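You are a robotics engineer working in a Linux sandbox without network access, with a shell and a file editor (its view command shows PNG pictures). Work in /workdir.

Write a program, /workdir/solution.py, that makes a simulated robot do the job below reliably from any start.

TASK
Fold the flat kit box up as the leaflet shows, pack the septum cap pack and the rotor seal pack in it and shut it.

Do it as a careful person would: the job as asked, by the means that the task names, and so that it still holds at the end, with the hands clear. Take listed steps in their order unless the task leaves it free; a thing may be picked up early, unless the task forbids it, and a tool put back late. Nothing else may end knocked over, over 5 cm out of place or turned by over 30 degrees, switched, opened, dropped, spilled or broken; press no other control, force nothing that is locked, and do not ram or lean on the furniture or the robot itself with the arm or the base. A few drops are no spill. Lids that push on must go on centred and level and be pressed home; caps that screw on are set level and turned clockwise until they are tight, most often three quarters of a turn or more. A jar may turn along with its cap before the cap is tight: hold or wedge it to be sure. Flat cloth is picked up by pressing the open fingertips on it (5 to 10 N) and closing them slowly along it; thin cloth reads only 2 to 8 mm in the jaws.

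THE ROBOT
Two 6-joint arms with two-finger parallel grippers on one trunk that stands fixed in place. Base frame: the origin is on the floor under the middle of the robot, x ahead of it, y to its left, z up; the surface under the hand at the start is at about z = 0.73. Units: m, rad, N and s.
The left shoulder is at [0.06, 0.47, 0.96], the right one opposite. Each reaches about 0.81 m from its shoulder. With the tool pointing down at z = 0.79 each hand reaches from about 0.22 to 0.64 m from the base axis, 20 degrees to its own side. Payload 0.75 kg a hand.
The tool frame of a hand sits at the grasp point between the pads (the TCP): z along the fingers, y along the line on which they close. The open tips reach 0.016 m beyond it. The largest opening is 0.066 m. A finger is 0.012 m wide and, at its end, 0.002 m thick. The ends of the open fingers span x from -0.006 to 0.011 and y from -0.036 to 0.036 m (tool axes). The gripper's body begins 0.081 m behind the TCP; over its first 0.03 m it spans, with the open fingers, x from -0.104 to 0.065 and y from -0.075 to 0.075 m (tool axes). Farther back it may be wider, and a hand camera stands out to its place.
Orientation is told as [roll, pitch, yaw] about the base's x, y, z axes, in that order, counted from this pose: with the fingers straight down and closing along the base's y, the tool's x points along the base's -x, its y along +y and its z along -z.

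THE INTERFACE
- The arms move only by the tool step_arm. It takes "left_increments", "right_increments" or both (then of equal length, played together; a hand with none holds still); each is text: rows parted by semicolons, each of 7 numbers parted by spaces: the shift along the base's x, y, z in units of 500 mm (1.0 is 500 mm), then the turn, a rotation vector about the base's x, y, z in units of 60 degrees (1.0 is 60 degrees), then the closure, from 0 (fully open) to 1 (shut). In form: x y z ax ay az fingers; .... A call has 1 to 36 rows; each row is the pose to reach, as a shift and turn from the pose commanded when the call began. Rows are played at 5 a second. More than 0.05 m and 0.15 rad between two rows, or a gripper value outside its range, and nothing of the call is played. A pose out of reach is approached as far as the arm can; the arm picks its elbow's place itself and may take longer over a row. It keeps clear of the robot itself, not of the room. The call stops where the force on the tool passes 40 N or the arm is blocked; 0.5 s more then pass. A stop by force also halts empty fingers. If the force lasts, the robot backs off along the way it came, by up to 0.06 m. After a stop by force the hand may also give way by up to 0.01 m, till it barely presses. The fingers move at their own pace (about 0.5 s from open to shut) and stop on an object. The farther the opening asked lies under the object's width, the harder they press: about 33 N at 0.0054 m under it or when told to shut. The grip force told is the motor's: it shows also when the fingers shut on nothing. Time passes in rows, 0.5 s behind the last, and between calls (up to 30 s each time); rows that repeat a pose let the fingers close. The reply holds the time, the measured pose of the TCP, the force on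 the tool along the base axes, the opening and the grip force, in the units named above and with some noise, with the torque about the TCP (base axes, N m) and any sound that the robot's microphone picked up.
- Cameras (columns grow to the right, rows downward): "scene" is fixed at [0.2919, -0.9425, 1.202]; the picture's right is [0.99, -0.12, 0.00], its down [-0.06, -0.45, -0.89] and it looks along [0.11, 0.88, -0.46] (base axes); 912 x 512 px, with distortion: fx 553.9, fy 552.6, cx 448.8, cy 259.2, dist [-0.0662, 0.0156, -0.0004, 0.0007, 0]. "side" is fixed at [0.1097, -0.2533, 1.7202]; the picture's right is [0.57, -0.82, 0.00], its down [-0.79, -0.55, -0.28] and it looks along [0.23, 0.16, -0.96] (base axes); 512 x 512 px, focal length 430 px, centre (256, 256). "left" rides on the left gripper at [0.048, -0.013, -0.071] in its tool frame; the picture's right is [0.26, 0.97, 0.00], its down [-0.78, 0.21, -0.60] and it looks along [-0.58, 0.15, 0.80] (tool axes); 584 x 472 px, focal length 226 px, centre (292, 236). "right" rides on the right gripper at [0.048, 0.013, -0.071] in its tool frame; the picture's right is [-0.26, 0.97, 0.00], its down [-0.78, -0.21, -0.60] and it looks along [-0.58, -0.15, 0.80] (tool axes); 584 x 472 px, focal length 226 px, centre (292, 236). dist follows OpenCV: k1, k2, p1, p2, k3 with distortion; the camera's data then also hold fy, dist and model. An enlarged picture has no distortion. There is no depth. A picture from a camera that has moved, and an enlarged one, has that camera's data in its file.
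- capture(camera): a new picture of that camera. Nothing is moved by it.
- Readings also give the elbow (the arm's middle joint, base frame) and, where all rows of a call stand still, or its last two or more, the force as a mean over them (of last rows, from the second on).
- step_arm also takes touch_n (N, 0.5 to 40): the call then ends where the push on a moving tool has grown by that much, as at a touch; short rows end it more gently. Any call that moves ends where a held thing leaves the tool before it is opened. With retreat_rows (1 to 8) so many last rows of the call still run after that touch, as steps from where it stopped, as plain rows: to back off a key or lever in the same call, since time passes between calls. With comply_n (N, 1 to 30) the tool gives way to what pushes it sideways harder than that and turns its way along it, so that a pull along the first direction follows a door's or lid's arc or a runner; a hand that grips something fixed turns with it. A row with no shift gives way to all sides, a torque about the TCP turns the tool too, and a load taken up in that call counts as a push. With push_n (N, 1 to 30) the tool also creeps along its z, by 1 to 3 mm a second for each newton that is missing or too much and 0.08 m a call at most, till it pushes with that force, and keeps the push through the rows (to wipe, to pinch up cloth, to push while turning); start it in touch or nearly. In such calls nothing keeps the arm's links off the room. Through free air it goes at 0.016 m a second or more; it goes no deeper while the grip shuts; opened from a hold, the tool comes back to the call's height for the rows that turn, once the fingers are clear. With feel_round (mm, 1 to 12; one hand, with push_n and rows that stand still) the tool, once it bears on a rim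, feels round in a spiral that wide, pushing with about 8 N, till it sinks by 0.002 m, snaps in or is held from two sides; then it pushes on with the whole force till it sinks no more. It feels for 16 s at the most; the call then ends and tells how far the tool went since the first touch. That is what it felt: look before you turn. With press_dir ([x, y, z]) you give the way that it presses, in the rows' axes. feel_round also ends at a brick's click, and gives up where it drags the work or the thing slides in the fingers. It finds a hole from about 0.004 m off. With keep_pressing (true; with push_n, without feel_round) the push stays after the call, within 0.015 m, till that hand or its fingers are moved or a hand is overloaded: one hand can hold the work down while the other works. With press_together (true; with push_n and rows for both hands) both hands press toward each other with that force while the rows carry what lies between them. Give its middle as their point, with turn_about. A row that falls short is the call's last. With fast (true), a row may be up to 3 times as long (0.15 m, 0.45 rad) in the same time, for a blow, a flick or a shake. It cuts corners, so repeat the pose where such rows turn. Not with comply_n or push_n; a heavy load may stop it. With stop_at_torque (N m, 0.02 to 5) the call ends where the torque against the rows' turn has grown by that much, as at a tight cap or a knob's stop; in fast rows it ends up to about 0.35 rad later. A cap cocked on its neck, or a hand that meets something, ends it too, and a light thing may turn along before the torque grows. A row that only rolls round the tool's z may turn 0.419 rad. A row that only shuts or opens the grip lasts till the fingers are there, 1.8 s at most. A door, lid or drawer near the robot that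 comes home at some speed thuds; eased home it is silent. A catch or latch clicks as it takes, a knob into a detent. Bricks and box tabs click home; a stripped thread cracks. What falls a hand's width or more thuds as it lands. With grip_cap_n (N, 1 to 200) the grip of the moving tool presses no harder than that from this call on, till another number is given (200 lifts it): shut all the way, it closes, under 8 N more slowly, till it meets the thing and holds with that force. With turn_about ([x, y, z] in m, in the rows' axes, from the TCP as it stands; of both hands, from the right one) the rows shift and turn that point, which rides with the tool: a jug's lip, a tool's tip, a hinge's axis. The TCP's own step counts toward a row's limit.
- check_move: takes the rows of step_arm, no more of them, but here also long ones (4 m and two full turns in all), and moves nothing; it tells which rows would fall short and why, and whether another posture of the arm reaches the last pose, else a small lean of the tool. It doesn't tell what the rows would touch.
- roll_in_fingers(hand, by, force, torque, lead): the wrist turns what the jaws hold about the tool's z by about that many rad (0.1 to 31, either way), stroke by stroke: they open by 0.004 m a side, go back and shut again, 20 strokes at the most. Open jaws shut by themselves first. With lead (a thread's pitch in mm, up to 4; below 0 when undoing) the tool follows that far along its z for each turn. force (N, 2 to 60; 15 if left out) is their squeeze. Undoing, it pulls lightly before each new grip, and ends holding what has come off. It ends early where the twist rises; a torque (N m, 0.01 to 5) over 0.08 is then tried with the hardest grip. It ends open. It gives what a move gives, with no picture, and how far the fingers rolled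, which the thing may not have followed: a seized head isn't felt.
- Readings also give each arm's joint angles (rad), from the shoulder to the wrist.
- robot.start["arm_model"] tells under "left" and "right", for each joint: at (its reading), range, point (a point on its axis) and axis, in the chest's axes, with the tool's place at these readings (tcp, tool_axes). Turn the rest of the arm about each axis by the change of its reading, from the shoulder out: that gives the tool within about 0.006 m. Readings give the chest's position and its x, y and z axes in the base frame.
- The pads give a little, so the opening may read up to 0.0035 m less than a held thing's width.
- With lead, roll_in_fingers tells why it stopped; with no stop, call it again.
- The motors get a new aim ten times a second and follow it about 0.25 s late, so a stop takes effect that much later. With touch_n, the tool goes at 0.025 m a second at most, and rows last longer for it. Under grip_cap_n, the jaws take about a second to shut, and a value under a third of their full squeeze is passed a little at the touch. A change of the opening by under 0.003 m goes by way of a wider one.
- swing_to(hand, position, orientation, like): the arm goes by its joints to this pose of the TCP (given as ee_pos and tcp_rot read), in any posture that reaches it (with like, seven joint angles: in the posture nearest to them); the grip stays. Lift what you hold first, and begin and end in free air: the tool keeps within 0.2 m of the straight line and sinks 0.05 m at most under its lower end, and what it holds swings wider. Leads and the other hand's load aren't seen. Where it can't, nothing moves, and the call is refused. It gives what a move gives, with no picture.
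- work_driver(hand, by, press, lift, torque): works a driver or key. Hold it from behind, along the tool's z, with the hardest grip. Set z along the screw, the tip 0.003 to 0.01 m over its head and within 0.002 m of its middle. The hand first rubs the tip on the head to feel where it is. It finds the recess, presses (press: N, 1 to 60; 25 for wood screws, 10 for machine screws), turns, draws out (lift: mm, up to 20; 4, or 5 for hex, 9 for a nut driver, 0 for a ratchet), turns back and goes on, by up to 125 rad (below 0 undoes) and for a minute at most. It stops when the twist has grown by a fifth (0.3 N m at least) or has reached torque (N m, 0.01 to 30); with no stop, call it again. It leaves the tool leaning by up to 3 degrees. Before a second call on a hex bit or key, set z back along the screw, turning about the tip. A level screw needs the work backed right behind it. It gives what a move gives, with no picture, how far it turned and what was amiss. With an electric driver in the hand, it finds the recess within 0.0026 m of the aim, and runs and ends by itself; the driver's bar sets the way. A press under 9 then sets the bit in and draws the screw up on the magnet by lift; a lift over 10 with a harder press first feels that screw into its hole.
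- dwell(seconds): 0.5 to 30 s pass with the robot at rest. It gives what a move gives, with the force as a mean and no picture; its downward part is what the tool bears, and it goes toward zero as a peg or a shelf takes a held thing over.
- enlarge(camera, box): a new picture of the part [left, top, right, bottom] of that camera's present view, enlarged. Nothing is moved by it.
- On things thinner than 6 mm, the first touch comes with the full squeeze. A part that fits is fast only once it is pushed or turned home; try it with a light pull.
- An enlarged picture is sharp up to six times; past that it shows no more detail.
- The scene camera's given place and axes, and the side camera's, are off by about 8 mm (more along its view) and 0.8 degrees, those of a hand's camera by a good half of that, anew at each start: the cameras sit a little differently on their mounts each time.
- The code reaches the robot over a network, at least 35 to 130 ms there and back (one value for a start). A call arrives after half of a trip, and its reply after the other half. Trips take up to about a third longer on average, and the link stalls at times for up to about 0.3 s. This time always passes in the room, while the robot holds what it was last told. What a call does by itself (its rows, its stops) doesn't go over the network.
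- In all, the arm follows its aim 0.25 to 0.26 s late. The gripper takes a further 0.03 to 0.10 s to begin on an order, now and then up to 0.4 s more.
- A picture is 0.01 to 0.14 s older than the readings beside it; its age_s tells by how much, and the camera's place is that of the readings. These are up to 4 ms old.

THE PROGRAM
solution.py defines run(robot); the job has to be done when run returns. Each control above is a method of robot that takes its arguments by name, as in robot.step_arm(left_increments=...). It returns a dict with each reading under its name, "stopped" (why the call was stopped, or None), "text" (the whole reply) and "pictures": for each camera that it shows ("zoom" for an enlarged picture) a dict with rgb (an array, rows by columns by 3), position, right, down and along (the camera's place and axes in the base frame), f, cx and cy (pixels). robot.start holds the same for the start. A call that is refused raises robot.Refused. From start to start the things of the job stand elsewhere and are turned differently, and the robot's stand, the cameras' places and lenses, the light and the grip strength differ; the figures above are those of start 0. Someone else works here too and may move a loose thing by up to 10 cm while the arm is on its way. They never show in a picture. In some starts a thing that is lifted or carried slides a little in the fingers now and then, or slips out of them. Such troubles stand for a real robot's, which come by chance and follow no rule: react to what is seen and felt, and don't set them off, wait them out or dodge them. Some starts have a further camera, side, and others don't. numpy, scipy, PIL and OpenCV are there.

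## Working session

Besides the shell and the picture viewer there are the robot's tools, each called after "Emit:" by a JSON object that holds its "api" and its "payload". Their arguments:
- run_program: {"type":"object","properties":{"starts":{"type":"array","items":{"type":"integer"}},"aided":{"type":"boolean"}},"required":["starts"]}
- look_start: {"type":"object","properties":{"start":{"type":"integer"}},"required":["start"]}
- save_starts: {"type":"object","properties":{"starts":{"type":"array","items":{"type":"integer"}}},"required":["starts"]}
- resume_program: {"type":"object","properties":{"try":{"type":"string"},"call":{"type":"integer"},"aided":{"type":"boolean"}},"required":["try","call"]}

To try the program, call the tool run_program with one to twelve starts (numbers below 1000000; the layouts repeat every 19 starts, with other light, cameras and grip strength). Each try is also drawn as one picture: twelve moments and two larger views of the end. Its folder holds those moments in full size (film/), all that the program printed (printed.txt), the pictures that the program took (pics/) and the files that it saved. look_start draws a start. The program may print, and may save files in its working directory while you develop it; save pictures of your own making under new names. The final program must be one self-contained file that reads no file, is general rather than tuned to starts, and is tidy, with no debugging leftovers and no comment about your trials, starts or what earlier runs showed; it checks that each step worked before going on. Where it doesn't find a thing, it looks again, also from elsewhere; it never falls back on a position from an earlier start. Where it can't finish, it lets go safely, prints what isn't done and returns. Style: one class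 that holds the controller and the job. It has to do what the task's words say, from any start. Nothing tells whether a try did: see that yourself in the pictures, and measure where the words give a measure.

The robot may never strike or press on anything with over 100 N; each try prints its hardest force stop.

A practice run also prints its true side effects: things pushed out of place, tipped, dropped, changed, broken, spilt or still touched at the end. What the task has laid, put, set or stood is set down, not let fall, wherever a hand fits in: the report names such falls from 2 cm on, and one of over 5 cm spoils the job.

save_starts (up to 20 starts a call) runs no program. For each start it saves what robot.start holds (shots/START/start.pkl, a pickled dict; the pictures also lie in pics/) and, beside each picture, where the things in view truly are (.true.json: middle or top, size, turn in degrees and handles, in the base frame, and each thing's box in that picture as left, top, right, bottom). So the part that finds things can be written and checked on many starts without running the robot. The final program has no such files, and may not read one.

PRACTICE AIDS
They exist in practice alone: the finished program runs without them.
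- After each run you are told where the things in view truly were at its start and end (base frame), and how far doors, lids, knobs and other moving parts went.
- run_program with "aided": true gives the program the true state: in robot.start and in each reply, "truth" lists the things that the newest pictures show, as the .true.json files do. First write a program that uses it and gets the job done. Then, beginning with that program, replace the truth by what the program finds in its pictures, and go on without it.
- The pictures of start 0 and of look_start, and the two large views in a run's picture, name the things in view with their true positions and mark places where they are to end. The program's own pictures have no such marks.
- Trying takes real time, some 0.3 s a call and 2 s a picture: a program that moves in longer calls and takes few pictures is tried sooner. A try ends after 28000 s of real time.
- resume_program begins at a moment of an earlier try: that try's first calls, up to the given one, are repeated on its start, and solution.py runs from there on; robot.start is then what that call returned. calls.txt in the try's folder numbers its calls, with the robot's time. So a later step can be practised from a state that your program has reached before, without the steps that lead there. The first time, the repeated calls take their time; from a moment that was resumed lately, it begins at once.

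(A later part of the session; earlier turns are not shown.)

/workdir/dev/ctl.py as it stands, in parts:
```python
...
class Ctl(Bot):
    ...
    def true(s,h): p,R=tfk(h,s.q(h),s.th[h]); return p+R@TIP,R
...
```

```bash
cd /workdir; cat dev/ctl.py dev/job.py solution.py
```

```text
from box import *
from scipy.optimize import least_squares
KJ=np.array([43,265,227,78,37,10.4]); BAND=np.array([.002,.011,.010,.004,.006,.004])
SIGC=np.r_[[.03,.012,.012,.05,.05,.05],[.004]*3,[.008]*3,[.005]*3,[.008]*2]
def tfk(h,q,th):
    p,R=fk(h,q6(q)+th[:6]); E=rv([*th[15:17],0]); return SH[h]+E@(p-SH[h])+th[12:15],E@R
def tik(h,p,R,th):
    E=rv([*th[15:17],0]); q=ik(h,SH[h]+E.T@(p-th[12:15]-SH[h]),E.T@R); return None if q is None else q-th[:6]
def campred(d,th):
    p0,Q0=fk(d['h'],d['q']);p1,Q1=tfk(d['h'],d['q'],th); cl=d['R'].T@(d['c']-d['p'])
    return np.r_[p1+Q1@(cl+th[6:9])-(p0+Q0@cl),vr(Q1@rv(th[9:12])@Q0.T)]
def sag(q):
    a=np.sin(q[1]+OFF); e=np.sin(q[1]+q[2]); return np.array([0,.018*a+.009*e,.003*e,0,0,0])
class Ctl(Bot):
    def __init__(s,robot,state=None):
        super().__init__(robot)
        s.th={h:np.zeros(17) for h in s.cmd}; s.obs={h:[] for h in s.cmd}; s.f={h:np.zeros(3) for h in s.cmd}; s.bias={h:np.zeros(6) for h in s.cmd}
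        s.des={h:s.true(h) for h in s.cmd}; s.marks={}; s.base=0; s.sg={h:np.zeros(6) for h in s.cmd}
        if state: s.__dict__.update(pickle.load(open(f'/workdir/runs/{state[0]}/marks.pkl','rb'))[state[1]]); s.n=state[1]
    def mark(s,tag=''):
        import copy
        s.marks[s.n]=copy.deepcopy({k:getattr(s,k) for k in('th','obs','f','bias','des','cmd','g','T','sg')}); pickle.dump(s.marks,open('marks.pkl','wb')); s.log('MARK',s.n,tag)
    def true(s,h): p,R=tfk(h,s.q(h),s.th[h]); return p+R@TIP,R
    def qof(s,h,t,R): return tik(h,t-R@TIP,R,s.th[h])
    def ok(s,h,t,R,m=.05):
        q=s.qof(h,t,R); return q is not None and min((q-QLO).min(),(QHI-q).min())>m and q[4]>.25 and q[2]>.4
    def swing(s,h,t,R):
        p,Q=fk(h,s.qof(h,t,R)); s.r=s.rb.swing_to(hand=h,position=list(p),orientation=list(R2rpy(Q))); s.n+=1; s.upd(s.r); s.cmd[h]=(p,Q); s.des[h]=(t,R)
    def seg(s,h,t=None,R=None,g=None,F=None,v=.15,w=.6,n=1,start=None):
        t0,Q0,g0,F0=start or (*s.des[h],s.g[h],s.f[h])
        t=t0 if t is None else np.asarray(t,float); R=Q0 if R is None else R; g=g0 if g is None else g; F0=np.r_[F0,0,0,0][:6]; F=F0 if F is None else np.r_[F,0.,0,0][:6]
        d=vr(R@Q0.T); n=int(max(n,np.ceil(np.linalg.norm(t-t0)/(v*.2)),np.ceil(np.linalg.norm(d)/(w*.2)),np.ceil(np.linalg.norm(F-F0)/6)))
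        return [(t0+(t-t0)*k/n,rv(d*k/n)@Q0,g,F0+(F-F0)*k/n) for k in range(1,n+1)]
    def path(s,h,*legs):
        L=[]
        for k in legs: L+=s.seg(h,start=L[-1] if L else None,**k)
        return L
    def run(s,ff=1,opt={},**paths):
        rows={}
        for h,L in paths.items():
            qp=s.qof(h,*s.des[h]); sg=s.sg[h]; rows[h]=[]
            for t,R,g,F in L:
                q=s.qof(h,t,R)
                if q is None or (q>QHI).any() or (q<QLO).any(): raise RuntimeError(f'unreachable {h} {t} {q}')
                if q[4]<.22: s.log('near singular',h,q)
                sg=np.clip(sg+(q-qp)/.002,-1,1); qp=q
                qc=q+ff*(BAND+[0,.012*(np.sin(q[1]+OFF)-.55),0,0,0,0])*sg+s.bias[h]-sag(q)
                if F.any(): qc=qc+jac(h,q,TIP)[:len(F)].T@F/KJ
                rows[h].append((*fk(h,qc),g))
            s.des[h]=L[-1][:2]; s.f[h]=L[-1][3]; s.sg[h]=sg
        s.play(**rows,**opt)
        if s.r['stopped']:
            for h in paths: s.des[h]=s.true(h); s.f[h]=np.zeros(3)
    def mv(s,h,t=None,R=None,ff=1,**k): s.run(ff=ff,**{h:s.seg(h,t,R,**k)})
    def jmv(s,h,t,R,g=None):
        qa=s.qof(h,*s.des[h]); q=s.qof(h,t,R); n=int(np.abs(q-qa).max()/.08)+3; L=[]
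        for i in range(1,n+1): p,Q=tfk(h,qa+(q-qa)*i/n,s.th[h]); L.append((p+Q@TIP,Q,s.g[h] if g is None else g,np.zeros(3)))
        s.run(**{h:L})
    def err(s,h): return q6(s.q(h))-s.qof(h,*s.des[h])
    def trim(s,h):
        s.bias[h]=s.bias[h]-s.err(h)
    def observe(s,h,pose):
        pic=s.cap(h); p,R=s.pose(h); d=dict(h=h,q=q6(s.q(h)),p=p,R=R,c=pic['position'])
        x0=campred(d,s.th[h]); x,A,I=fitcam(moved(pic,x0),pose,*((.004,.02) if len(s.obs[h])>3 else (.012,.07)))
        d['x']=np.r_[x0[:3]+x[:3],vr(rv(x[3:])@rv(x0[3:]))]; d['L']=np.linalg.cholesky(np.linalg.inv(np.linalg.inv(A)+np.diag([.0005**2]*3+[.002**2]*3))).T
        t=s.true(h)[0]-pic['position']; s.log('obs',h,I['ok'].sum(),((x[:3]+np.cross(x[3:],t))*1000).round(1),np.degrees(x[3:]).round(1),'qerr',(s.err(h)*1000).round())
        s.obs[h].append(d); qd=s.qof(h,*s.des[h])
        f=lambda th:np.concatenate([d['L']@(campred(d,th)-d['x']) for d in s.obs[h]]+[th/SIGC])
        s.th[h]=least_squares(f,s.th[h],x_scale=SIGC,loss='soft_l1',f_scale=2).x
        p,R=tfk(h,qd,s.th[h]); s.des[h]=(p+R@TIP,R)
PIV=dict(front=(0,71.6),top=(0,119.8),inner=(0,126.3),back=(0,-71.7),lid=(0,-119.5),side=(81.5,0),bear=(106.2,-68.2),fear=(106.2,68.2),wing=(76.8,-186.4),flap=(0,-252.4))
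class TB(Frame):
    def __init__(s,b,flat=True):
        if flat: s.pose=truepose(b.T)
        else:
            N={t['name'].replace('flat kit box ',''):t for t in b.r['truth']}; F=frames(ang(b)); A=[]; Bv=[]
            for k,v in TRUE.items():
                par=PAN[k][0]
                if v in N and(par=='base' or TRUE[par] in N and k!='inner'):
                    p=PIV[k.strip('+-')]; A.append(complex(*(F[k]@[p[0]*(-1 if k[-1]=='-' else 1),p[1],1.5,1])[:2])/1000); Bv.append(complex(*N[v]['pivot'][:2]))
            t=N['flat kit box']; A=np.array(A+[0]); Bv=np.array(Bv+[complex(*t['centre'][:2])])
            r=np.sum((Bv-Bv.mean())*np.conj(A-A.mean()))+.01*np.exp(1j*np.radians(t['yaw']-180)); r/=abs(r); o=Bv.mean()-r*A.mean(); s.pose=np.array([o.real,o.imag,np.angle(r)])
        s.o=np.array([*s.pose[:2],.73]); s.R=Z(s.pose[2])
def aim(tilt,az,roll):
    """fingers point down, leaning by tilt so that the tip is toward azimuth az; roll = azimuth of tool y minus 90"""
    z=np.array([sind(tilt)*cosd(az),sind(tilt)*sind(az),-cosd(tilt)])
    return rv(np.radians(tilt)*np.array([sind(az),-cosd(az),0]))@rz(roll)@R0
def ang(b): return {k:b.T[v]['now'] for k,v in TRUE.items() if v in b.T}
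def angs(b):
    A=ang(b); P=b.__dict__.setdefault('shown',{}); C={k:v for k,v in A.items() if abs(v-P.get(k,0))>1.5}; P.update(C); return ' '.join(f'{k}={v:.0f}' for k,v in C.items())
def corner(R,g,side):
    """offset from the tip middle to the lowest corner of the finger on the given side (world direction)"""
    sy=np.sign(R[:,1]@side); c=[R@[x,sy*.033*(1-g),0] for x in(-.006,.006)]
    return min(c,key=lambda v:v[2])
def st(b,B,h,tag='',c=0):
    t=b.T['flat kit box']
    b.log(b.n,tag,h[0],'e',(B.inv(b.true(h)[0])-B.inv(b.des[h][0])).round().astype(int),'dR',np.degrees(B.R.T@vr(b.true(h)[1]@b.des[h][1].T)).round(1),'F',b.F(h).round().astype(int),'w',round(b.r[h+'_gripper_width']*1000,1),round(b.r[h+'_grip_force']),angs(b),B.inv(np.array(t['centre'])).round().astype(int)[:2],t['tilt'] or '')
def dw(b,t): b.r=b.rb.dwell(seconds=t); b.n+=1; b.upd(b.r); b.hist.append(dict(n=b.n,r={k:v for k,v in b.r.items() if k!='pictures'},cmd=dict(b.cmd),rows={},opt={}))
def G(w): return float(np.clip(1-w/66,0,1))
from ctl import *
OTHER={'left':'right','right':'left'}
class Job(Ctl):
    snap=lambda s,*a,**k:None
    side_cam=property(lambda s:'side' in s.rb.start.get('pictures',{}))
    def see(s):
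        if not hasattr(s.rb,'snap'):
            if s.side_cam: s.cap('side')
            s.cap('scene')
        s.B=TB(s,False); s.A=ang(s)
    def calib(s,hands=('right','left')):
        B=s.B=TB(s); s.swing('right',np.array([.33,-.3,.95]),R0); s.swing('left',np.array([.33,.3,.95]),R0); log=s.log; s.log=lambda *a:None
        for h in hands:
            sg=SG[h]*-1; y0=-70 if h=='right' else 110
            for x,y,z,tl,az,ro in [(0,0,150,10,50,0),(-30,0,110,15,0,60),(40,20,90,25,60,120),(20,-50,80,25,130,70),(-40,-10,70,20,90,-20),(60,-20,70,30,80,-60),(-60,0,60,10,20,30),(30,0,60,30,20,80)]:
                t=B.p(x,y0-sg*y,z); R=aim(tl,-sg*az,-sg*ro)
                for i in range(40):
                    if s.ok(h,t,R): break
                    t=t+unit((SH[h]-t)*[1,1,0])*.01
                s.jmv(h,t,R); s.observe(h,B.pose)
            s.jmv(h,np.array([.33,sg*.3,.95]),R0,g=0); log(h,(s.th[h]*1000).round())
        s.log=log
    def st(s,h,tag=''): st(s,s.B,h,tag)
    def P(s,h,x,y,z,az=0,wd=0,f=0,rho=0,lean=0,cmd=None,flip=False,push=None,pull=0,**k):
        """pad of finger f (+1: the one toward az, -1, 0: middle) at (x,y), its lowest point at z; rho raises finger +1; lean: tip away from own shoulder"""
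        d=np.array([cosd(az),sind(az),0]); e=np.array([-d[1],d[0],0]); out=s.B.R.T@np.array([.6,SG[h]*.8,0]); e*=np.sign(e@out)
        yv=d*cosd(rho)+[0,0,sind(rho)]; zv=(d*sind(rho)-[0,0,cosd(rho)])*cosd(lean)+e*sind(lean)
        R=tool(zv,yv)
        if (R[:,0]@e>0)!=flip: R=tool(zv,-yv)
        p=np.array([x,y,z+6*abs(R[2,0])])-f*yv*wd/2
        if push is not None: F=s.B.R@(d*pull-[0,0,push]); k['F']=np.r_[F,np.cross(s.B.R@yv*f*wd/2000,F)]
        return dict(t=s.B.p(*p),R=s.B.R@R,g=G(wd if cmd is None else cmd),**k)
    def do(s,h,*legs,**opt): s.run(opt=opt,**{h:s.path(h,*legs)})
    def up(s,h,z=90):
        t=s.des[h][0].copy(); t[2]=max(t[2],.73+z/1000); s.do(h,dict(F=[0,0,0]),dict(t=t))
    def to(s,h,k,z=90):
        s.up(h,z); t=k['t'].copy(); t[2]=max(t[2],.73+z/1000); s.jmv(h,t,k['R'],k['g']); s.do(h,dict(k,t=k['t']+[0,0,.006],v=.1)); s.trim(h)
    def park(s,h): s.up(h); s.jmv(h,np.array([.33,-.3*SG[h],.93]),R0)
    def hold(s,h,x,y,z=3,F=12,**k):
        k={'wd':66,'lean':35,**k}; s.to(h,s.P(h,x,y,z+3,**k)); s.do(h,s.P(h,x,y,z,v=.03,**k),dict(F=[0,0,-F]))
    def drag(s,h,pose,at=(0,0),**k):
        s.hold(h,*at,**{'lean':15,**k}); t,R=s.des[h]; E=Z(pose[2]-s.B.pose[2]); o=np.array([*pose[:2],.73])
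        s.do(h,dict(t=o+E@(t-s.B.o),R=E@R,v=.06,w=.3),dict(n=2)); s.up(h,40); s.see()
    def flap(s,h,az,at,along,**o):
        """pose maker for a flap whose hinge lies at distance `at` toward az"""
        d=np.array([cosd(az),sind(az)]); c=d*at+np.abs(d[::-1])*along
        return lambda u,z,**k:s.P(h,*(c+d*u),z,az=az,**{**o,**k})
    def press(s,h,k,F=10):
        s.do(h,dict(k,v=.03,F=[0,0,-3])); r=np.linalg.norm(s.F(h)); F=float(np.clip(3+(28-r)/1.8,3,F)); s.do(h,dict(F=[0,0,-F])); s.log('   press',round(r),round(F),s.F(h).round())
    def width(s,h): return s.r[h+'_gripper_width']*1000
    def lift(s,h,Q,W,top=40,P=16,lead=2):
        w=min(66,W+21); s.to(h,Q(W+3-w,7,f=-1,wd=w,rho=-3.5)); s.do(h,Q(W+3-w,3.5,f=-1,wd=w,rho=-3.5,v=.03,F=[0,0,-8])); I=[f'{np.linalg.norm(s.F(h)):.0f}']
        out=(Q(1,0)['t']-Q(0,0)['t'])*1e6; e=lambda:(s.true(h)[0]-s.des[h][0])@out
        note=lambda:I.append(f"{s.width(h)-W:.1f}/{s.r[h+'_grip_force']:.0f}/{e():.0f}")
        for i in range(4):
            c=w-6-3.25*i; s.do(h,Q(W-c-3,3,f=-1,wd=c+3,rho=-2.4+.5*i,cmd=c,F=[0,0,-P]),dict(n=1)); note()
            if s.r[h+'_grip_force']>9: break
        d=s.width(h)+.3-W; I.append('|'); u=(s.true(h)[0]-Q(0,0)['t'])@out-s.width(h)/2-lead
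        for A in(range(3,8),range(8,14,2),range(14,20,2),range(20,28,2),range(28,80,3)):
            L=[]
            for a in A:
                v=edge(W,a)-[-d,3]; rho=np.degrees(np.arctan2(v[1],v[0]))
                if rho>top: break
                if np.linalg.norm(v)-.3-c<1 and a>27: c-=3.25
                L.append(Q(u,3+1.5*sind(rho),f=-1,rho=rho,wd=np.linalg.norm(v),cmd=c,push=P))
            s.do(h,*L); note(); s.cap('side'); I[-1]+='=%.0f'%ang(s)[s.name]
            if s.r['stopped'] or s.r[h+'_grip_force']<.5 and s.width(h)<W+d-2.5 and a<28: break
        s.st(h,'lifted '+' '.join(I)); s.snap('lifted'); s.letgo(h,Q,-u)
    def place(s,pose,at={'left':(0,95),'right':(0,-170)}):
        for h in at: s.hold(h,*at[h],lean=25,wd=20,F=0)
        s.run(**{h:s.seg(h,F=[0,0,-9]) for h in at}); D={h:s.des[h] for h in at}; L={h:[] for h in at}
        n=int(max(np.linalg.norm(pose[:2]-s.B.pose[:2])/.012,abs(pose[2]-s.B.pose[2])/.04))+1
        for k in[*range(1,n+1),n,n]:
            x=s.B.pose+(pose-s.B.pose)*k/n; E=Z(x[2]-s.B.pose[2])
            for h in at: L[h].append((np.array([*x[:2],.73])+E@(D[h][0]-s.B.o),E@D[h][1],s.g[h],s.f[h]))
        s.run(**L); T={h:s.des[h][0] for h in at}
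        for i in range(3):
            e={h:(T[h]-s.true(h)[0])*[1,1,0] for h in at}; s.log('place err',[(v*1000).round()[:2] for v in e.values()])
            if max(map(np.linalg.norm,e.values()))<.004: break
            s.run(**{h:s.seg(h,s.des[h][0]+e[h],v=.04) for h in at})
        s.run(**{h:s.path(h,dict(t=s.true(h)[0]*[1,1,0]+s.des[h][0]*[0,0,1],n=2)) for h in at})
        s.run(**{h:s.path(h,dict(F=[0,0,0]),dict(t=s.des[h][0]+[0,0,.08])) for h in at}); s.see(); s.log('placed',s.B.pose)
    def letgo(s,h,Q,d):
        R=s.B.R.T@s.des[h][1]; rho=np.degrees(np.arcsin(abs(R[2,1]))); w=s.width(h); n=max(1,int((66-w)/6))
        s.do(h,*[Q(-d,3+1.5*sind(rho*(1-k/n)),f=-1,rho=rho*(1-k/n),wd=w+(66-w)*k/n,w=.4,F=[0,0,-6]) for k in range(1,n+1)],dict(F=[0,0,0]),Q(-d,8,f=-1,wd=66))
    def over(s,h,Q,W,a0,top,rmax=48,rend=40):
        d=62-edge(W,a0)[0]; ov=edge(W,a0)[1]-3; I=np.array([-d,3]); T=[]; free=None
        for a in np.arange(a0,top+.1,.5):
            e=edge(W,a)-I
            if not free:
                rho=np.degrees(np.arctan2(e[1],e[0])-np.arcsin(min(1,ov/np.linalg.norm(e))))
                if rho>rmax: break
                if a-rho>58: free=(a,rho)
            else: rho=free[1]+(max(rend,free[1])-free[1])*min(1,(a-free[0])/(min(top,125)-free[0]))
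            T.append((a,rho,e@[cosd(rho),sind(rho)] if a-rho<90 else (1.5+d*sind(a)+1.5*cosd(a))/sind(a-rho)))
        s.do(h,Q(-d,8,f=-1,wd=66,v=.05)); s.press(h,Q(-d,3,f=-1,wd=66))
        L=[]; c=66
        for a,rho,w in T[:-1:4]+T[-1:]:
            if w-1.5<c-3.3: c=w-1.5
            if a==T[-1][0] and 0<c-(w-1.5)<3.3: c-=3.3
            if not L or G(c)!=L[-1]['g'] or rho>last+4: L.append(Q(-d,3+1.5*sind(rho),f=-1,rho=rho,wd=w,cmd=c)); last=rho
        s.do(h,*L,dict(n=4)); s.st(h,f'over {T[-1][0]:.0f} d={d:.0f}'); s.snap('over'); s.letgo(h,Q,d)
    def fold(s,h,name,az,at,along,W,top,want,**o):
        s.see(); Q=s.flap(h,az,at,along,**o)
        for i in range(3):
            if s.A[name]<15: s.lift(h,Q,W); s.see(); Q=s.flap(h,az,at,along,**o)
        for i in range(3):
            if s.A[name]>want or s.A[name]<15: break
            s.over(h,Q,W,s.A[name],top); s.see()
        s.up(h)
    def side(s,sg): s.fold('right','side'+'+-'[sg<0],90-90*sg,81.5,-20,47.8,136,65)
    def wing(s,sg): s.fold('right','wing'+'+-'[sg<0],90-90*sg,76.7,-200,39.3,155,75)
    def tuck(s): s.fold('right','flap',-90,252.4,0,38.6,155,75)
def edge(W,a): return np.array([W*cosd(a)+1.5*sind(a),1.5+W*sind(a)-1.5*cosd(a)])
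import sys; sys.path.insert(0,'/workdir/dev')
from job import *
def run(robot):
    s=Job(robot,('030_start4',54)); h='right'; s.strict=False
    for name,az,at,along,W in(('side+',0,81.5,-20,47.8),('side-',180,81.5,-20,47.8),('wing+',0,76.7,-200,39.3),('wing-',180,76.7,-200,39.3),('flap',-90,252.4,0,38.6)):
        s.name=name
        for i in range(3):
            s.see(); Q=s.flap(h,az,at,along); s.log(name,s.A[name],s.B.pose.round(3))
            if s.A[name]>7 or i==2: break
            s.lift(h,Q,W)
    s.park(h); s.see(); s.mark()
```

```bash
cd /workdir; cat dev/sim.py dev/dry.py dev/t1.py dev/mont.py; cat runs/040_start4/log.txt; ls runs/040_start4 runs/040_start4/film; ls start0 start0/pics
```

```text
# rough local physics model with the robot's interface (no pictures)
import sys,os,runpy,mujoco; sys.path.insert(0,'/workdir/dev')
from ctl import *
from scipy.spatial import ConvexHull
S=lambda v:' '.join(f'{x:.6g}' for x in np.ravel(v))
FING=[(x,y,0) for x in(-3.5,8.5) for y in(0,1.5)]+[(x,y,62) for x in(-22,27) for y in(0,24)]+[(x,y,72) for x in(-25,30) for y in(0,24)]+[(x,y,90) for x in(-12,16) for y in(0,22)]
HAND={'rail':((-25,25),(-70,70),(88,125)),'cam':((32,65),(-28,28),(85,110)),'d405':((-108,-58),(-23,23),(113,160)),'neck':((-60,30),(-30,30),(125,216))}
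LEN={'front':163,'top':157,'inner':157,'back':162,'lid':154,'flap':143,'side':136,'fear':43,'bear':43,'wing':119}
KH=.03/np.radians(15)/136
def build(pose,ang0={},packs=None,mu=.35):
    A='';W=''
    def panel(n):
        nonlocal A
        par,p,d,poly=PAN[n]; P=np.array(poly,float)
        if n=='inner': P=P[np.abs(P[:,1]-176)>.1]
        V=np.array([(*q,z) for q in P for z in(0,3)])/1000
        A+=f'<mesh name="{n}" vertex="{S(V)}"/>'; s=f'<geom name="{n}" type="mesh" mesh="{n}" density="170" friction="{mu}"/>'
        if par: k=KH*LEN[n.strip("+-")]; s=f'<joint name="{n}" pos="{S([p[0]/1000,p[1]/1000,.0015])}" axis="{d[1]} {-d[0]} 0" stiffness="{k}" damping="{k*.03}" armature="2e-5" range="-1 3.1"/>'+s
        else: s='<freejoint name="box"/>'+s
        for c in PAN:
            if PAN[c][0]==n: s+=panel(c)
        return f'<body name="{n}"'+(f' pos="{pose[0]} {pose[1]} .73" euler="0 0 {pose[2]}"' if not par else '')+f'>{s}</body>'
    W+=panel('base'); E='';U=''
    for i,(sz,p) in enumerate(zip(((.045,.024,.012),(.039,.021,.011)),packs or((.56,.2,0),(.56,.12,0)))):
        W+=f'<body name="pack{i}" pos="{p[0]} {p[1]} {.73+sz[2]}" euler="0 0 {p[2]}"><freejoint/><geom name="pack{i}" type="box" size="{S(sz)}" mass=".04" friction=".5"/></body>'
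    for sy in(1,-1): A+=f'<mesh name="f{sy}" vertex="{S([(x/1e3,sy*y/1e3,.016-h/1e3) for x,y,h in FING])}"/>'
    for h in SH:
        g=SG[h]; J=lambda i,ax:f'<joint name="{h}{i}" axis="{ax}" frictionloss="{BAND[i]*KJ[i]*1.1}" damping="{KJ[i]*.06}" armature="{KJ[i]*.0008}" solreffriction=".004 1" solimpfriction=".9995 .9999 .001"/>'
        I=lambda m:f'<inertial pos="0 0 .05" mass="{m}" diaginertia=".002 .002 .002"/>'
        H=''.join(f'<geom name="{h}_{n}" type="box" pos="{S([np.mean(x)/1e3,np.mean(y)/1e3,.016-np.mean(z)/1e3])}" size="{S([np.ptp(v)/2e3 for v in(x,y,z)])}" mass=".02"/>' for n,(x,y,z) in HAND.items())
        for sy in(1,-1): H+=f'<body name="{h}f{sy}" gravcomp="1"><joint name="{h}f{sy}" type="slide" axis="0 {sy} 0" range="0 .0335" damping="60" armature=".3"/><geom name="{h}_f{sy}" type="mesh" mesh="f{sy}" mass=".03" friction="1"/></body>'
        b=lambda p:f'<body gravcomp="1" pos="{S(p)}">'
        W+=b(SH[h])+J(0,f'0 0 {g}')+J(1,'0 1 0')+I(.8)+b([.06,0,.3])+J(2,'0 1 0')+I(.5)+f'<geom name="{h}_fore" type="capsule" size=".028" fromto="0 0 0 0 0 .29" contype="2" conaffinity="2"/>'+b([0,0,LF])+J(3,f'0 0 {g}')+J(4,'0 1 0')+J(5,f'0 0 {g}')+I(.3)+f'<body name="{h}" gravcomp="1" pos="0 0 {LW}">{H}</body></body></body></body>'
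        E+=f'<joint joint1="{h}f1" joint2="{h}f-1" solref=".004 1"/>'
        U+=''.join(f'<position joint="{h}{i}" kp="{KJ[i]}"/>' for i in range(6))+f'<position joint="{h}f1" kp="12000" forcerange="-50 50"/>'
    X=''.join(f'<exclude body1="{h}f1" body2="{h}f-1"/>' for h in SH)
    return mujoco.MjModel.from_xml_string(f'''<mujoco><compiler angle="radian"/><option timestep=".001" cone="elliptic" impratio="10" integrator="implicitfast"/><default><geom solref=".004 1" solimp=".97 .99 .001"/></default><asset>{A}</asset>
<worldbody><geom name="table" type="box" pos=".6 0 .68" size=".4 1 .05" friction="{mu}"/><geom name="platform" type="box" pos="0 0 .79" size=".18 .7 .04"/>{W}</worldbody><contact>{X}</contact><equality>{E}</equality><actuator>{U}</actuator></mujoco>''')
class Sim:
    class Refused(Exception): pass
    def __init__(s,pose=(.36,-.02,0),rest={},packs=None,mu=.35,err=None):
        s.m=build(pose,packs=packs,mu=mu); s.d=mujoco.MjData(s.m); m,d=s.m,s.d; s.N=[n for n in PAN if n!='base']; s.ia=np.array([m.joint(n).qposadr[0] for n in s.N])
        s.rest=np.radians([rest.get(n,0.) for n in s.N]); d.qpos[s.ia]=s.rest; s.ja={h:m.joint(h+'0').qposadr[0] for h in SH}; s.cmd={}; s.frames=[]; s.calls=0; s.latch=False
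        s.err={h:np.zeros(6) for h in SH}; s.aim=np.zeros(14); s.touch={}; s.cap_n={}
        for i,h in enumerate(SH):
            p=np.array([.33,-.3*SG[h],.95]); q=ik(h,p,R0); d.qpos[s.ja[h]:s.ja[h]+6]=q; s.aim[i*7:i*7+6]=q; s.cmd[h]=fk(h,q); d.ctrl[i*7:i*7+6]=q
        s.f=s.aim.copy(); mujoco.mj_forward(m,d); s.start=s.out()
    def run(s,T,goal=None):
        m,d=s.m,s.d; n=round(T/.01); a0=s.aim.copy(); goal=a0 if goal is None else goal
        for k in range(n):
            s.aim=a0+(goal-a0)*(k+1)/n; s.aim[[6,13]]=goal[[6,13]]; s.f+=(s.aim-s.f)*.08; c=s.f.copy()
            for i,h in enumerate(SH): c[i*7:i*7+6]+=sag(c[i*7:i*7+6])+s.err[h]
            d.ctrl[:]=c; a=d.qpos[s.ia]; s.rest+=.02*(np.maximum(0,.6*(a-.21)-s.rest)+.5*np.minimum(0,a+.38-s.rest)); m.qpos_spring[s.ia]=s.rest
            i=[s.N.index(n) for n in('front','top','inner')]
            if not s.latch and np.abs(np.degrees(a[i])-90).max()<25 and abs(np.degrees(a[i]).sum()-270)<6 and abs(np.degrees(a[i[0]])-90)<6: s.latch=True; print('latch',d.time)
            if s.latch:
                m.qpos_spring[s.ia[i]]=np.pi/2
                for n_ in('front','top','inner'): m.jnt_stiffness[m.joint(n_).id]=5; m.dof_damping[m.joint(n_).dofadr[0]]=.1
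            mujoco.mj_step(m,d,10)
            if k%5==0:
                f=np.zeros(6)
                for j in range(d.ncon):
                    g=sorted(m.geom(int(x)).name for x in d.contact.geom[j]); hs=[x for x in g if '_' in x]
                    if hs and(len(hs)==2 or any(x[-2:] not in('f1','-1') for x in hs) or 'platform' in g): mujoco.mj_contactForce(m,d,j,f); key=(s.calls+1,*g); s.touch[key]=max(s.touch.get(key,0),f[0])
    def force(s,h):
        F=np.zeros(3); f=np.zeros(6); m,d=s.m,s.d
        for j in range(d.ncon):
            for sg,g in zip((-1,1),d.contact.geom[j]):
                if m.geom(int(g)).name.startswith(h+'_'): mujoco.mj_contactForce(m,d,j,f); F+=sg*d.contact.frame[j].reshape(3,3).T@f[:3]
        return F
    def out(s,**k):
        m,d=s.m,s.d; r=dict(time_s=d.time,stopped=None,text='',**k)
        for i,h in enumerate(SH):
            q=d.qpos[s.ja[h]:s.ja[h]+6]-s.err[h]; p,R=fk(h,q); r.update({h+'_ee_pos':list(p),h+'_tcp_rot':list(R2rpy(R)),h+'_joint angles':list(np.insert(q,2,0)),h+'_contact_force':list(s.force(h)),h+'_gripper_width':2*d.qpos[s.ja[h]+6],h+'_grip_force':abs(d.actuator_force[i*7+6])/2})
        R=d.body('base').xmat.reshape(3,3); o=d.body('base').xpos
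        T=[dict(name='flat kit box',centre=list(o+R[:,2]*.0015),yaw=np.degrees(np.arctan2(R[1,0],R[0,0]))+180,tilt=round(np.degrees(np.arccos(min(1,R[2,2])))))]
        for n,a in zip(s.N,d.qpos[s.ia]): T.append(dict(name='flat kit box '+TRUE[n],now=np.degrees(a),pivot=list(d.body(n).xpos+d.body(n).xmat.reshape(3,3)@[PIV[n.strip('+-')][0]/1000*(-1 if n[-1]=='-' else 1),PIV[n.strip('+-')][1]/1000,.0015])))
        for i,n in enumerate(('septum cap pack','rotor seal pack')): Q=d.body(f'pack{i}').xmat; T.append(dict(name=n,centre=list(d.body(f'pack{i}').xpos),yaw=np.degrees(np.arctan2(Q[3],Q[0]))))
        r['truth']=T; return r
    def step_arm(s,**k):
        A={h:np.array([[float(x) for x in r.split()] for r in k[h+'_increments'].split(';')]) for h in SH if h+'_increments' in k}; c0=dict(s.cmd)
        for i,h in enumerate(SH):
            if h in A and 'grip_cap_n' in k: s.m.actuator_forcerange[i*7+6]=np.array([-2,2])*min(25,k['grip_cap_n'])
        for j in range(len(next(iter(A.values())))):
            goal=s.aim.copy()
            for i,h in enumerate(SH):
                if h in A:
                    a=A[h][j]; s.cmd[h]=(c0[h][0]+a[:3]*.5,rv(a[3:6]*np.pi/3)@c0[h][1]); q=ik(h,*s.cmd[h]); assert q is not None and margin(h,*s.cmd[h])>0,('unreachable',h,q)
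                    goal[i*7:i*7+6]=q; goal[i*7+6]=.033*(1-a[6])-(.002 if a[6]>.99 else 0)
            s.run(.2,goal)
        s.run(.5); s.calls+=1; return s.out()
    def dwell(s,seconds): s.run(min(seconds,2)); s.calls+=1; return s.out()
    def capture(s,camera): s.calls+=1; return s.out(pictures={camera:None})
    def render(s,c,az=-60,el=35,dist=.6,half=.17,W=380,H=300):
        m,d=s.m,s.d; e=np.array([cosd(el)*cosd(az),cosd(el)*sind(az),sind(el)]); r=unit(np.cross([0,0,1],e)); u=np.cross(e,r); o=np.asarray(c,float)+e*dist
        x,y=np.meshgrid(np.linspace(-1,1,W)*half,np.linspace(1,-1,H)*half*H/W); V=x[...,None]*r+y[...,None]*u-e*dist; V/=np.linalg.norm(V,axis=2)[...,None]
        g=np.zeros(W*H,np.int32); D=np.zeros(W*H); Nn=np.zeros(W*H*3); grp=np.array([1,1,1,0,0,0],np.uint8); m.geom_group[m.geom('platform').id]=4
        mujoco.mj_multiRay(m,d,o,V.ravel(),grp,1,-1,g,D,Nn,W*H,10)
        col=np.array([(110,110,190) if n.startswith('left') else (190,120,110) if n.startswith('right') else (90,140,90) if n=='table' else (220,220,220) if 'pack' in n else (90,200,250) if 'ear' in n else (140,200,215) if 'wing' in n or n in('flap','top') else (120,180,230) for n in(m.geom(i).name for i in range(m.ngeom))]+[(255,255,255)],float)
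        im=(col[g]*(.55+.45*np.abs(Nn.reshape(-1,3)@unit([.3,-.5,.8])))[:,None]).reshape(H,W,3); g=g.reshape(H,W); im[(g!=np.roll(g,1,0))|(g!=np.roll(g,1,1))]*=.5
        return im.astype(np.uint8)
    def snap(s,tag,c,**k):
        im=s.render(c,**k); cv2.putText(im,str(tag),(4,14),0,.5,(0,0,0),1); s.frames.append(im)
    def finish(s,cols=4):
        for k,v in s.touch.items():
            if v>0: print('TOUCH',k,round(v,1))
        F=s.frames
        if F: F=F+[F[0]*0]*(-len(F)%cols); cv2.imwrite('/workdir/tmp/a.png',np.vstack([np.hstack(F[i:i+cols]) for i in range(0,len(F),cols)]))
def local(**k):
    os.makedirs('/workdir/tmp/dry',exist_ok=True); os.chdir('/workdir/tmp/dry'); r=Sim(**k); b=Ctl(r); b.logf=sys.stdout; return r,b
def localjob(view={},c=(0,0,30),**k):
    from job import Job
    os.makedirs('/workdir/tmp/dry',exist_ok=True); os.chdir('/workdir/tmp/dry'); r=Sim(**k); b=Job(r); b.logf=sys.stdout; b.see(); b.snap=lambda tag:r.snap(tag,b.B.p(*c),**view); return r,b
# kinematic dry run of solution.py: python dev/dry.py START [RUN MARK]
import sys,os,runpy; sys.path.insert(0,'/workdir/dev')
from ctl import *
class Mock:
    class Refused(Exception): pass
    def __init__(s,n,state=None):
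        s.start=pickle.load(open(f'/workdir/shots/{n%19}/start.pkl','rb')); s.pics=s.start['pictures']; s.T={}
        for c in('side','scene','left','right'):
            for t in json.load(open(f'/workdir/shots/{n%19}/pics/000_{c}.true.json'))['things']: s.T[t['name']]=t
        s.start['truth']=list(s.T.values()); s.r={k:v for k,v in s.start.items() if k!='pictures'}; s.calls=0
        s.cmd={h:(np.array(s.r[h+'_ee_pos']),rpy2R(s.r[h+'_tcp_rot'])) for h in('left','right')}
        if state:
            M=pickle.load(open(f'/workdir/runs/{state[0]}/marks.pkl','rb'))[int(state[1])]; s.r['truth']=list(M['T'].values())
            for h in s.cmd: s.set(h,*M['cmd'][h],M['g'][h])
            s.start=dict(s.r)
    def set(s,h,p,R,g=None):
        q=ik(h,p,R)
        if q is None or margin(h,p,R)<0: print('DRY: unreachable',h,p,q); return
        s.cmd[h]=(p,R); q=q+sag(q); p,R=fk(h,q); s.r[h+'_ee_pos']=list(p); s.r[h+'_tcp_rot']=list(R2rpy(R)); s.r[h+'_joint angles']=list(np.insert(q,2,0))
        if g is not None: s.r[h+'_gripper_width']=.066*(1-g)
    def out(s,dt=.7,**k): s.calls+=1; s.r['time_s']+=dt; return dict(s.r,stopped=None,text='',**k)
    def step_arm(s,**k):
        for h in s.cmd:
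            if h+'_increments' in k:
                A=np.array([[float(x) for x in r.split()] for r in k[h+'_increments'].split(';')]); assert len(A)<=36 and (A[:,6]>=0).all() and (A[:,6]<=1).all(); p,R=s.cmd[h]
                for a in A: s.set(h,p+a[:3]*.5,rv(a[3:6]*np.pi/3)@R,a[6])
        return s.out(.6+.2*len(A))
    def swing_to(s,hand,position,orientation,like=None): s.set(hand,np.array(position),rpy2R(orientation)); return s.out(3)
    def dwell(s,seconds): return s.out(seconds)
    def capture(s,camera): return s.out(.1,pictures={camera:s.pics[camera]})
    def enlarge(s,camera,box): return s.out(.1,pictures={'zoom':s.pics[camera]})
if __name__=='__main__':
    m=Mock(int(sys.argv[1]),sys.argv[2:4]); os.makedirs('/workdir/tmp/dry',exist_ok=True); os.chdir('/workdir/tmp/dry'); open('log.txt','w'); t=m.r['time_s']
    runpy.run_path('/workdir/solution.py')['run'](m); print('dry ok: calls',m.calls,'time',round(m.r['time_s']-t))
from sim import *
r,b=localjob(dict(az=80,el=20,half=.22),pose=(.373,-.091,.28))
b.place(np.array([.385,-.07,-.1])); b.park('left')
b.side(1); b.side(-1); b.wing(1);b.wing(-1); b.tuck()
r.finish()
import sys,glob,cv2,numpy as np
# usage: mont.py run pattern cols height [from to]
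run=sorted(glob.glob('/workdir/runs/'+sys.argv[1]+'*'))[-1] if sys.argv[1]!='last' else sorted(glob.glob('/workdir/runs/*'))[-1]
fs=sorted(f for p in sys.argv[2].split(',') for f in glob.glob(run+'/'+(p if '/' in p else 'pics/*'+p+'*')+'.png'))
cols=int(sys.argv[3]);H=int(sys.argv[4])
if len(sys.argv)>5: fs=eval('fs['+sys.argv[5]+']')
ims=[]
for f in fs:
    im=cv2.imread(f); im=cv2.resize(im,(round(im.shape[1]*H/im.shape[0]),H),interpolation=cv2.INTER_AREA)
    cv2.putText(im,f.split('/')[-1][:-4],(4,16),0,.55,(0,0,255),2); ims.append(im)
rows=[np.hstack(ims[i:i+cols]) for i in range(0,len(ims),cols)];W=max(r.shape[1] for r in rows)
cv2.imwrite('/workdir/tmp/a.png',np.vstack([np.pad(r,((0,0),(0,W-r.shape[1]),(0,0))) for r in rows])); print(run,len(fs))
side+ 0.1 [ 0.393 -0.078  0.039]
72 lifted 30 12.2/0/1 11.9/8/-1 8.2/7/-2 4.5/7/-3 | 4.4/6/1=7 4.6/6/0=12 4.0/6/0=18 3.7/4/-1=26 -1.6/0/-3=7 r e [-3 -2 -3] dR [ 0.3  0.7 -0.7] F [ 4  5 11] w 46.2 0 side+=7 [-4 -1] 
side+ 6.7 [ 0.388 -0.078  0.03 ]
91 lifted 15 12.1/0/1 11.4/7/-0 7.1/6/-2 4.5/7/-3 | 4.2/6/2=14 4.1/5/2=18 3.8/5/0=24 3.3/3/-0=33 -0.7/1/-1=50 r e [-1 -4 -2] dR [ 0.4  0.8 -0.7] F [ 6  7 10] w 47.1 1 side+=50 [-6 -1] 
side+ 20.5 [ 0.381 -0.079  0.022]
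side- 0.1 [ 0.381 -0.079  0.022]
108 lifted 24 11.3/0/5 8.8/0/2 8.3/8/-0 8.3/17/-3 | 8.2/17/2=6 7.9/16/2=11 7.6/15/2=17 0.5/0/-0=1 r e [ 0  0 -1] dR [-0.2 -0.1 -0.2] F [ -9 -11  24] w 48.3 0 side+=20 [0 1] 
side- 1.5 [ 0.385 -0.077  0.02 ]
127 lifted 21 11.2/0/4 9.1/2/2 8.9/8/-0 7.9/15/-1 | 7.7/14/2=8 7.0/13/1=13 6.9/12/2=18 6.4/10/1=27 3.2/6/0=49 r e [ 0  1 -1] dR [-0.4 -0.1 -0.1] F [-12 -15  27] w 51.0 6 side-=49 [2 2] 
  stopped: 128 in row 2 (right hand): the force on the tool passed its limit 
side- 20.7 [ 0.39  -0.073  0.001]
wing+ 0.3 [ 0.39  -0.073  0.001]
144 lifted 12 15.4/1/-1 13.2/5/-2 10.3/7/-4 7.7/6/-6 | 7.3/5/0=8 7.0/5/-1=12 7.2/4/-4=18 4.9/0/-6=6 r e [-6 -3 -2] dR [-0.2  1.  -0.4] F [10  5  6] w 44.2 0 wing+=6 side-=21 [-7  0] 
wing+ 5.5 [ 0.382 -0.071 -0.024]
163 lifted 13 14.5/0/-1 14.1/8/-2 10.4/7/-4 6.8/5/-5 | 6.6/4/1=13 6.8/3/-1=17 6.2/3/-1=23 6.2/2/-3=27 0.3/0/-4=8 r e [-4 -3 -3] dR [0.8 2.5 0.6] F [ 4 -1 18] w 39.6 0 wing+=8 [-5 -1] 
wing+ 8.3 [ 0.377 -0.07  -0.055]
wing- 0.3 [ 0.377 -0.07  -0.055]
175 lifted 11 13.8/0/4 13.8/3/2 11.6/10/1 | 11.5/9/1=6 7.6/0/0=1 r e [ 0 -2  0] dR [-0.2  0.3  0.4] F [-7 -4 14] w 46.9 0  [0 0] 
wing- 1.2 [ 0.38  -0.07  -0.047]
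189 lifted 24 13.2/0/5 13.3/3/2 12.8/11/0 | 12.8/11/2=7 12.3/10/1=12 8.0/0/0=1 r e [ 0 -3 -1] dR [-0.7  0.3 -0.5] F [-8 -8 20] w 47.3 0  [1 1] 
wing- 1.2 [ 0.385 -0.067 -0.052]
flap 0.6 [ 0.385 -0.067 -0.052]
207 lifted 17 14.8/1/5 14.6/7/3 14.5/17/1 | 14.3/17/2=8 14.0/15/2=13 13.6/14/2=18 12.8/12/2=26 5.9/6/3=54 r e [-1 -3 -2] dR [ 0.1  1.1 -0.9] F [-16 -13  30] w 44.5 6 flap=54 [ 0 -1] 
flap 24.7 [ 0.386 -0.063 -0.041]
MARK 210 
runs/040_start4:
calls.txt
film
film.png
hist.pkl
log.txt
marks.pkl
pics
printed.txt
solution.py

runs/040_start4/film:
00_93s.png
01_105s.png
02_111s.png
03_125s.png
04_140s.png
05_157s.png
06_167s.png
07_187s.png
08_209s.png
09_232s.png
10_245s.png
11_269s.png
start0:
pics

start0/pics:
000_left.json
000_left.png
000_right.json
000_right.png
000_scene.json
000_scene.png
000_side.json
000_side.png
```

View /workdir/start0/pics/000_scene.png

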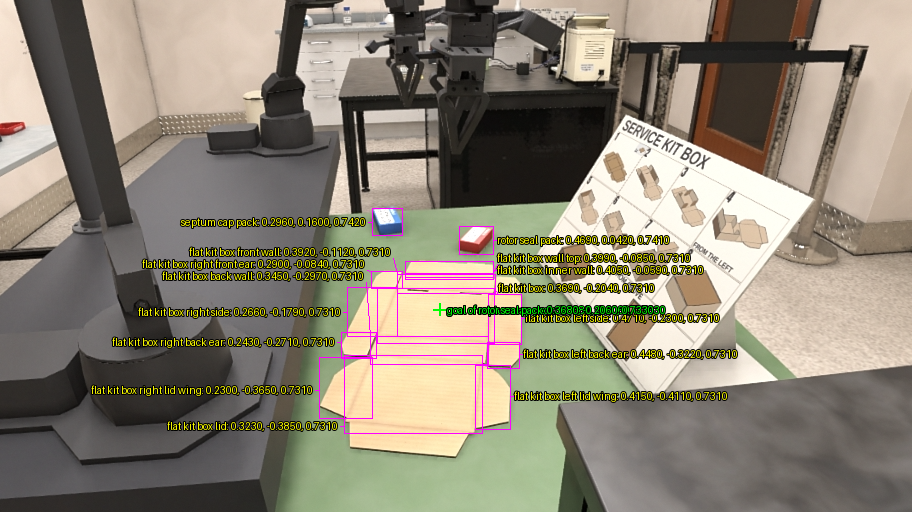

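View /workdir/start0/pics/000_side.png

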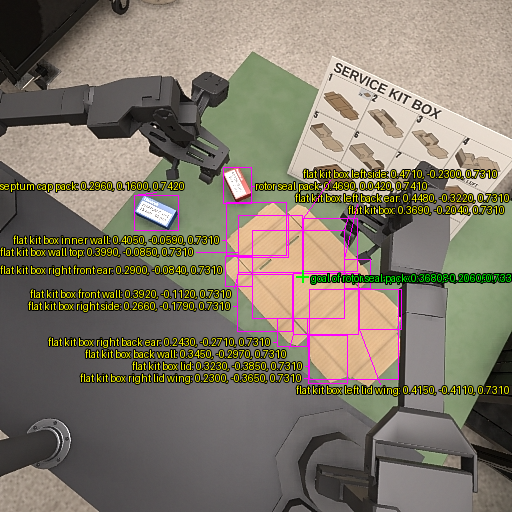

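```bash
cd /workdir; cat dev/topv.py; python - <<'E'
import json
for n in range(19):
    T={}
    for c in('side','scene','left','right'):
        try:
            for t in json.load(open(f'shots/{n}/pics/000_{c}.true.json'))['things']: T[t['name']]=t
        except FileNotFoundError: pass
    f=lambda k:'%.2f %5.2f %4.0f'%(*T[k]['centre'][:2],T[k]['yaw']) if k in T else '-'
    print(n,'|',f('flat kit box'),'|',f('septum cap pack'),'|',f('rotor seal pack'),[k for k in T if 'box' not in k and 'pack' not in k])
E
```

```text
from box import *
import sys
def top(pic,S=400,x0=.1,x1=.8,y0=-.6,y1=.5):
    X,Yy=np.meshgrid(np.arange(x1,x0,-1/S),np.arange(y1,y0,-1/S),indexing='ij'); P=np.stack([X,Yy,X*0+.73],-1)
    u=proj(pic,P); u[((P-pic['position'])@pic['along'])<.05]=-9; return samp(pic['rgb'],u)
if __name__=='__main__':
    ims=[]
    for n in range(19):
        s=pickle.load(open(f'/workdir/shots/{n}/start.pkl','rb'))['pictures']; S=360
        a=top(s['side'],S);c=top(s['scene'],S); ga=classes(a);gc=classes(c)
        use=((gc[0]+gc[1])>.5)&((ga[0]+ga[1])<.5)&(a.max(2)<90); a[use]=c[use]; a=a[...,::-1].copy()
        for x in(.2,.3,.4,.5,.6,.7): cv2.line(a,(0,int((.8-x)*S)),(999,int((.8-x)*S)),(255,255,0) if x!=.4 else (0,0,255),1)
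        for y in np.arange(-.4,.5,.2): cv2.line(a,(int((.5-y)*S),0),(int((.5-y)*S),999),(255,255,0) if abs(y)>.01 else (0,0,255),1)
        cv2.putText(a,str(n),(4,20),0,.7,(0,0,255),2); ims.append(a)
    ims.append(ims[0]*0)
    cv2.imwrite('/workdir/tmp/a.png',np.vstack([np.hstack(ims[i:i+4]) for i in range(0,20,4)]))
0 | 0.37 -0.20  166 | 0.30  0.16  -82 | 0.47  0.04 -121 []
1 | 0.27 -0.07 -156 | 0.28  0.21  -74 | 0.41  0.16 -144 []
2 | 0.34 -0.12 -174 | 0.29  0.23  -24 | 0.40  0.10    4 ['leaflet']
3 | 0.43 -0.11 -158 | 0.42  0.17 -133 | 0.61  0.12  -55 []
4 | 0.37 -0.09 -164 | 0.35  0.18  -64 | 0.47  0.15  113 []
5 | 0.38 -0.14 -175 | 0.33  0.10   64 | 0.44  0.14   30 []
6 | 0.45 -0.22 -172 | 0.37  0.10    8 | 0.57  0.02  174 ['leaflet']
7 | 0.31 -0.15  153 | 0.34  0.10  122 | 0.53  0.03    5 []
8 | 0.41 -0.06  140 | 0.45  0.34   94 | 0.52  0.16   29 []
9 | 0.46 -0.09  169 | 0.36  0.10   -7 | 0.58  0.12  123 []
10 | 0.46 -0.10 -159 | 0.42  0.17 -160 | 0.63  0.17  -68 []
11 | 0.36  0.07  164 | 0.23  0.30 -103 | 0.37  0.34  168 []
12 | 0.38 -0.14 -176 | 0.31  0.18  -87 | 0.51  0.13  -42 []
13 | 0.40 -0.05  150 | 0.31  0.26    5 | 0.51  0.18   24 []
14 | 0.41 -0.07 -149 | 0.34  0.18  -97 | 0.57  0.09  160 []
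15 | 0.46 -0.07 -169 | 0.43  0.15  116 | 0.56  0.22  -54 []
16 | 0.49 -0.17 -177 | 0.40  0.05 -108 | 0.31  0.10 -106 []
17 | 0.35 -0.07 -174 | 0.42  0.22 -114 | 0.52  0.13   91 []
18 | 0.43 -0.13 -155 | 0.43  0.20 -142 | 0.57  0.09 -169 []
```

```bash
cd /workdir/dev; python topv.py
```

```text
(no output)
```

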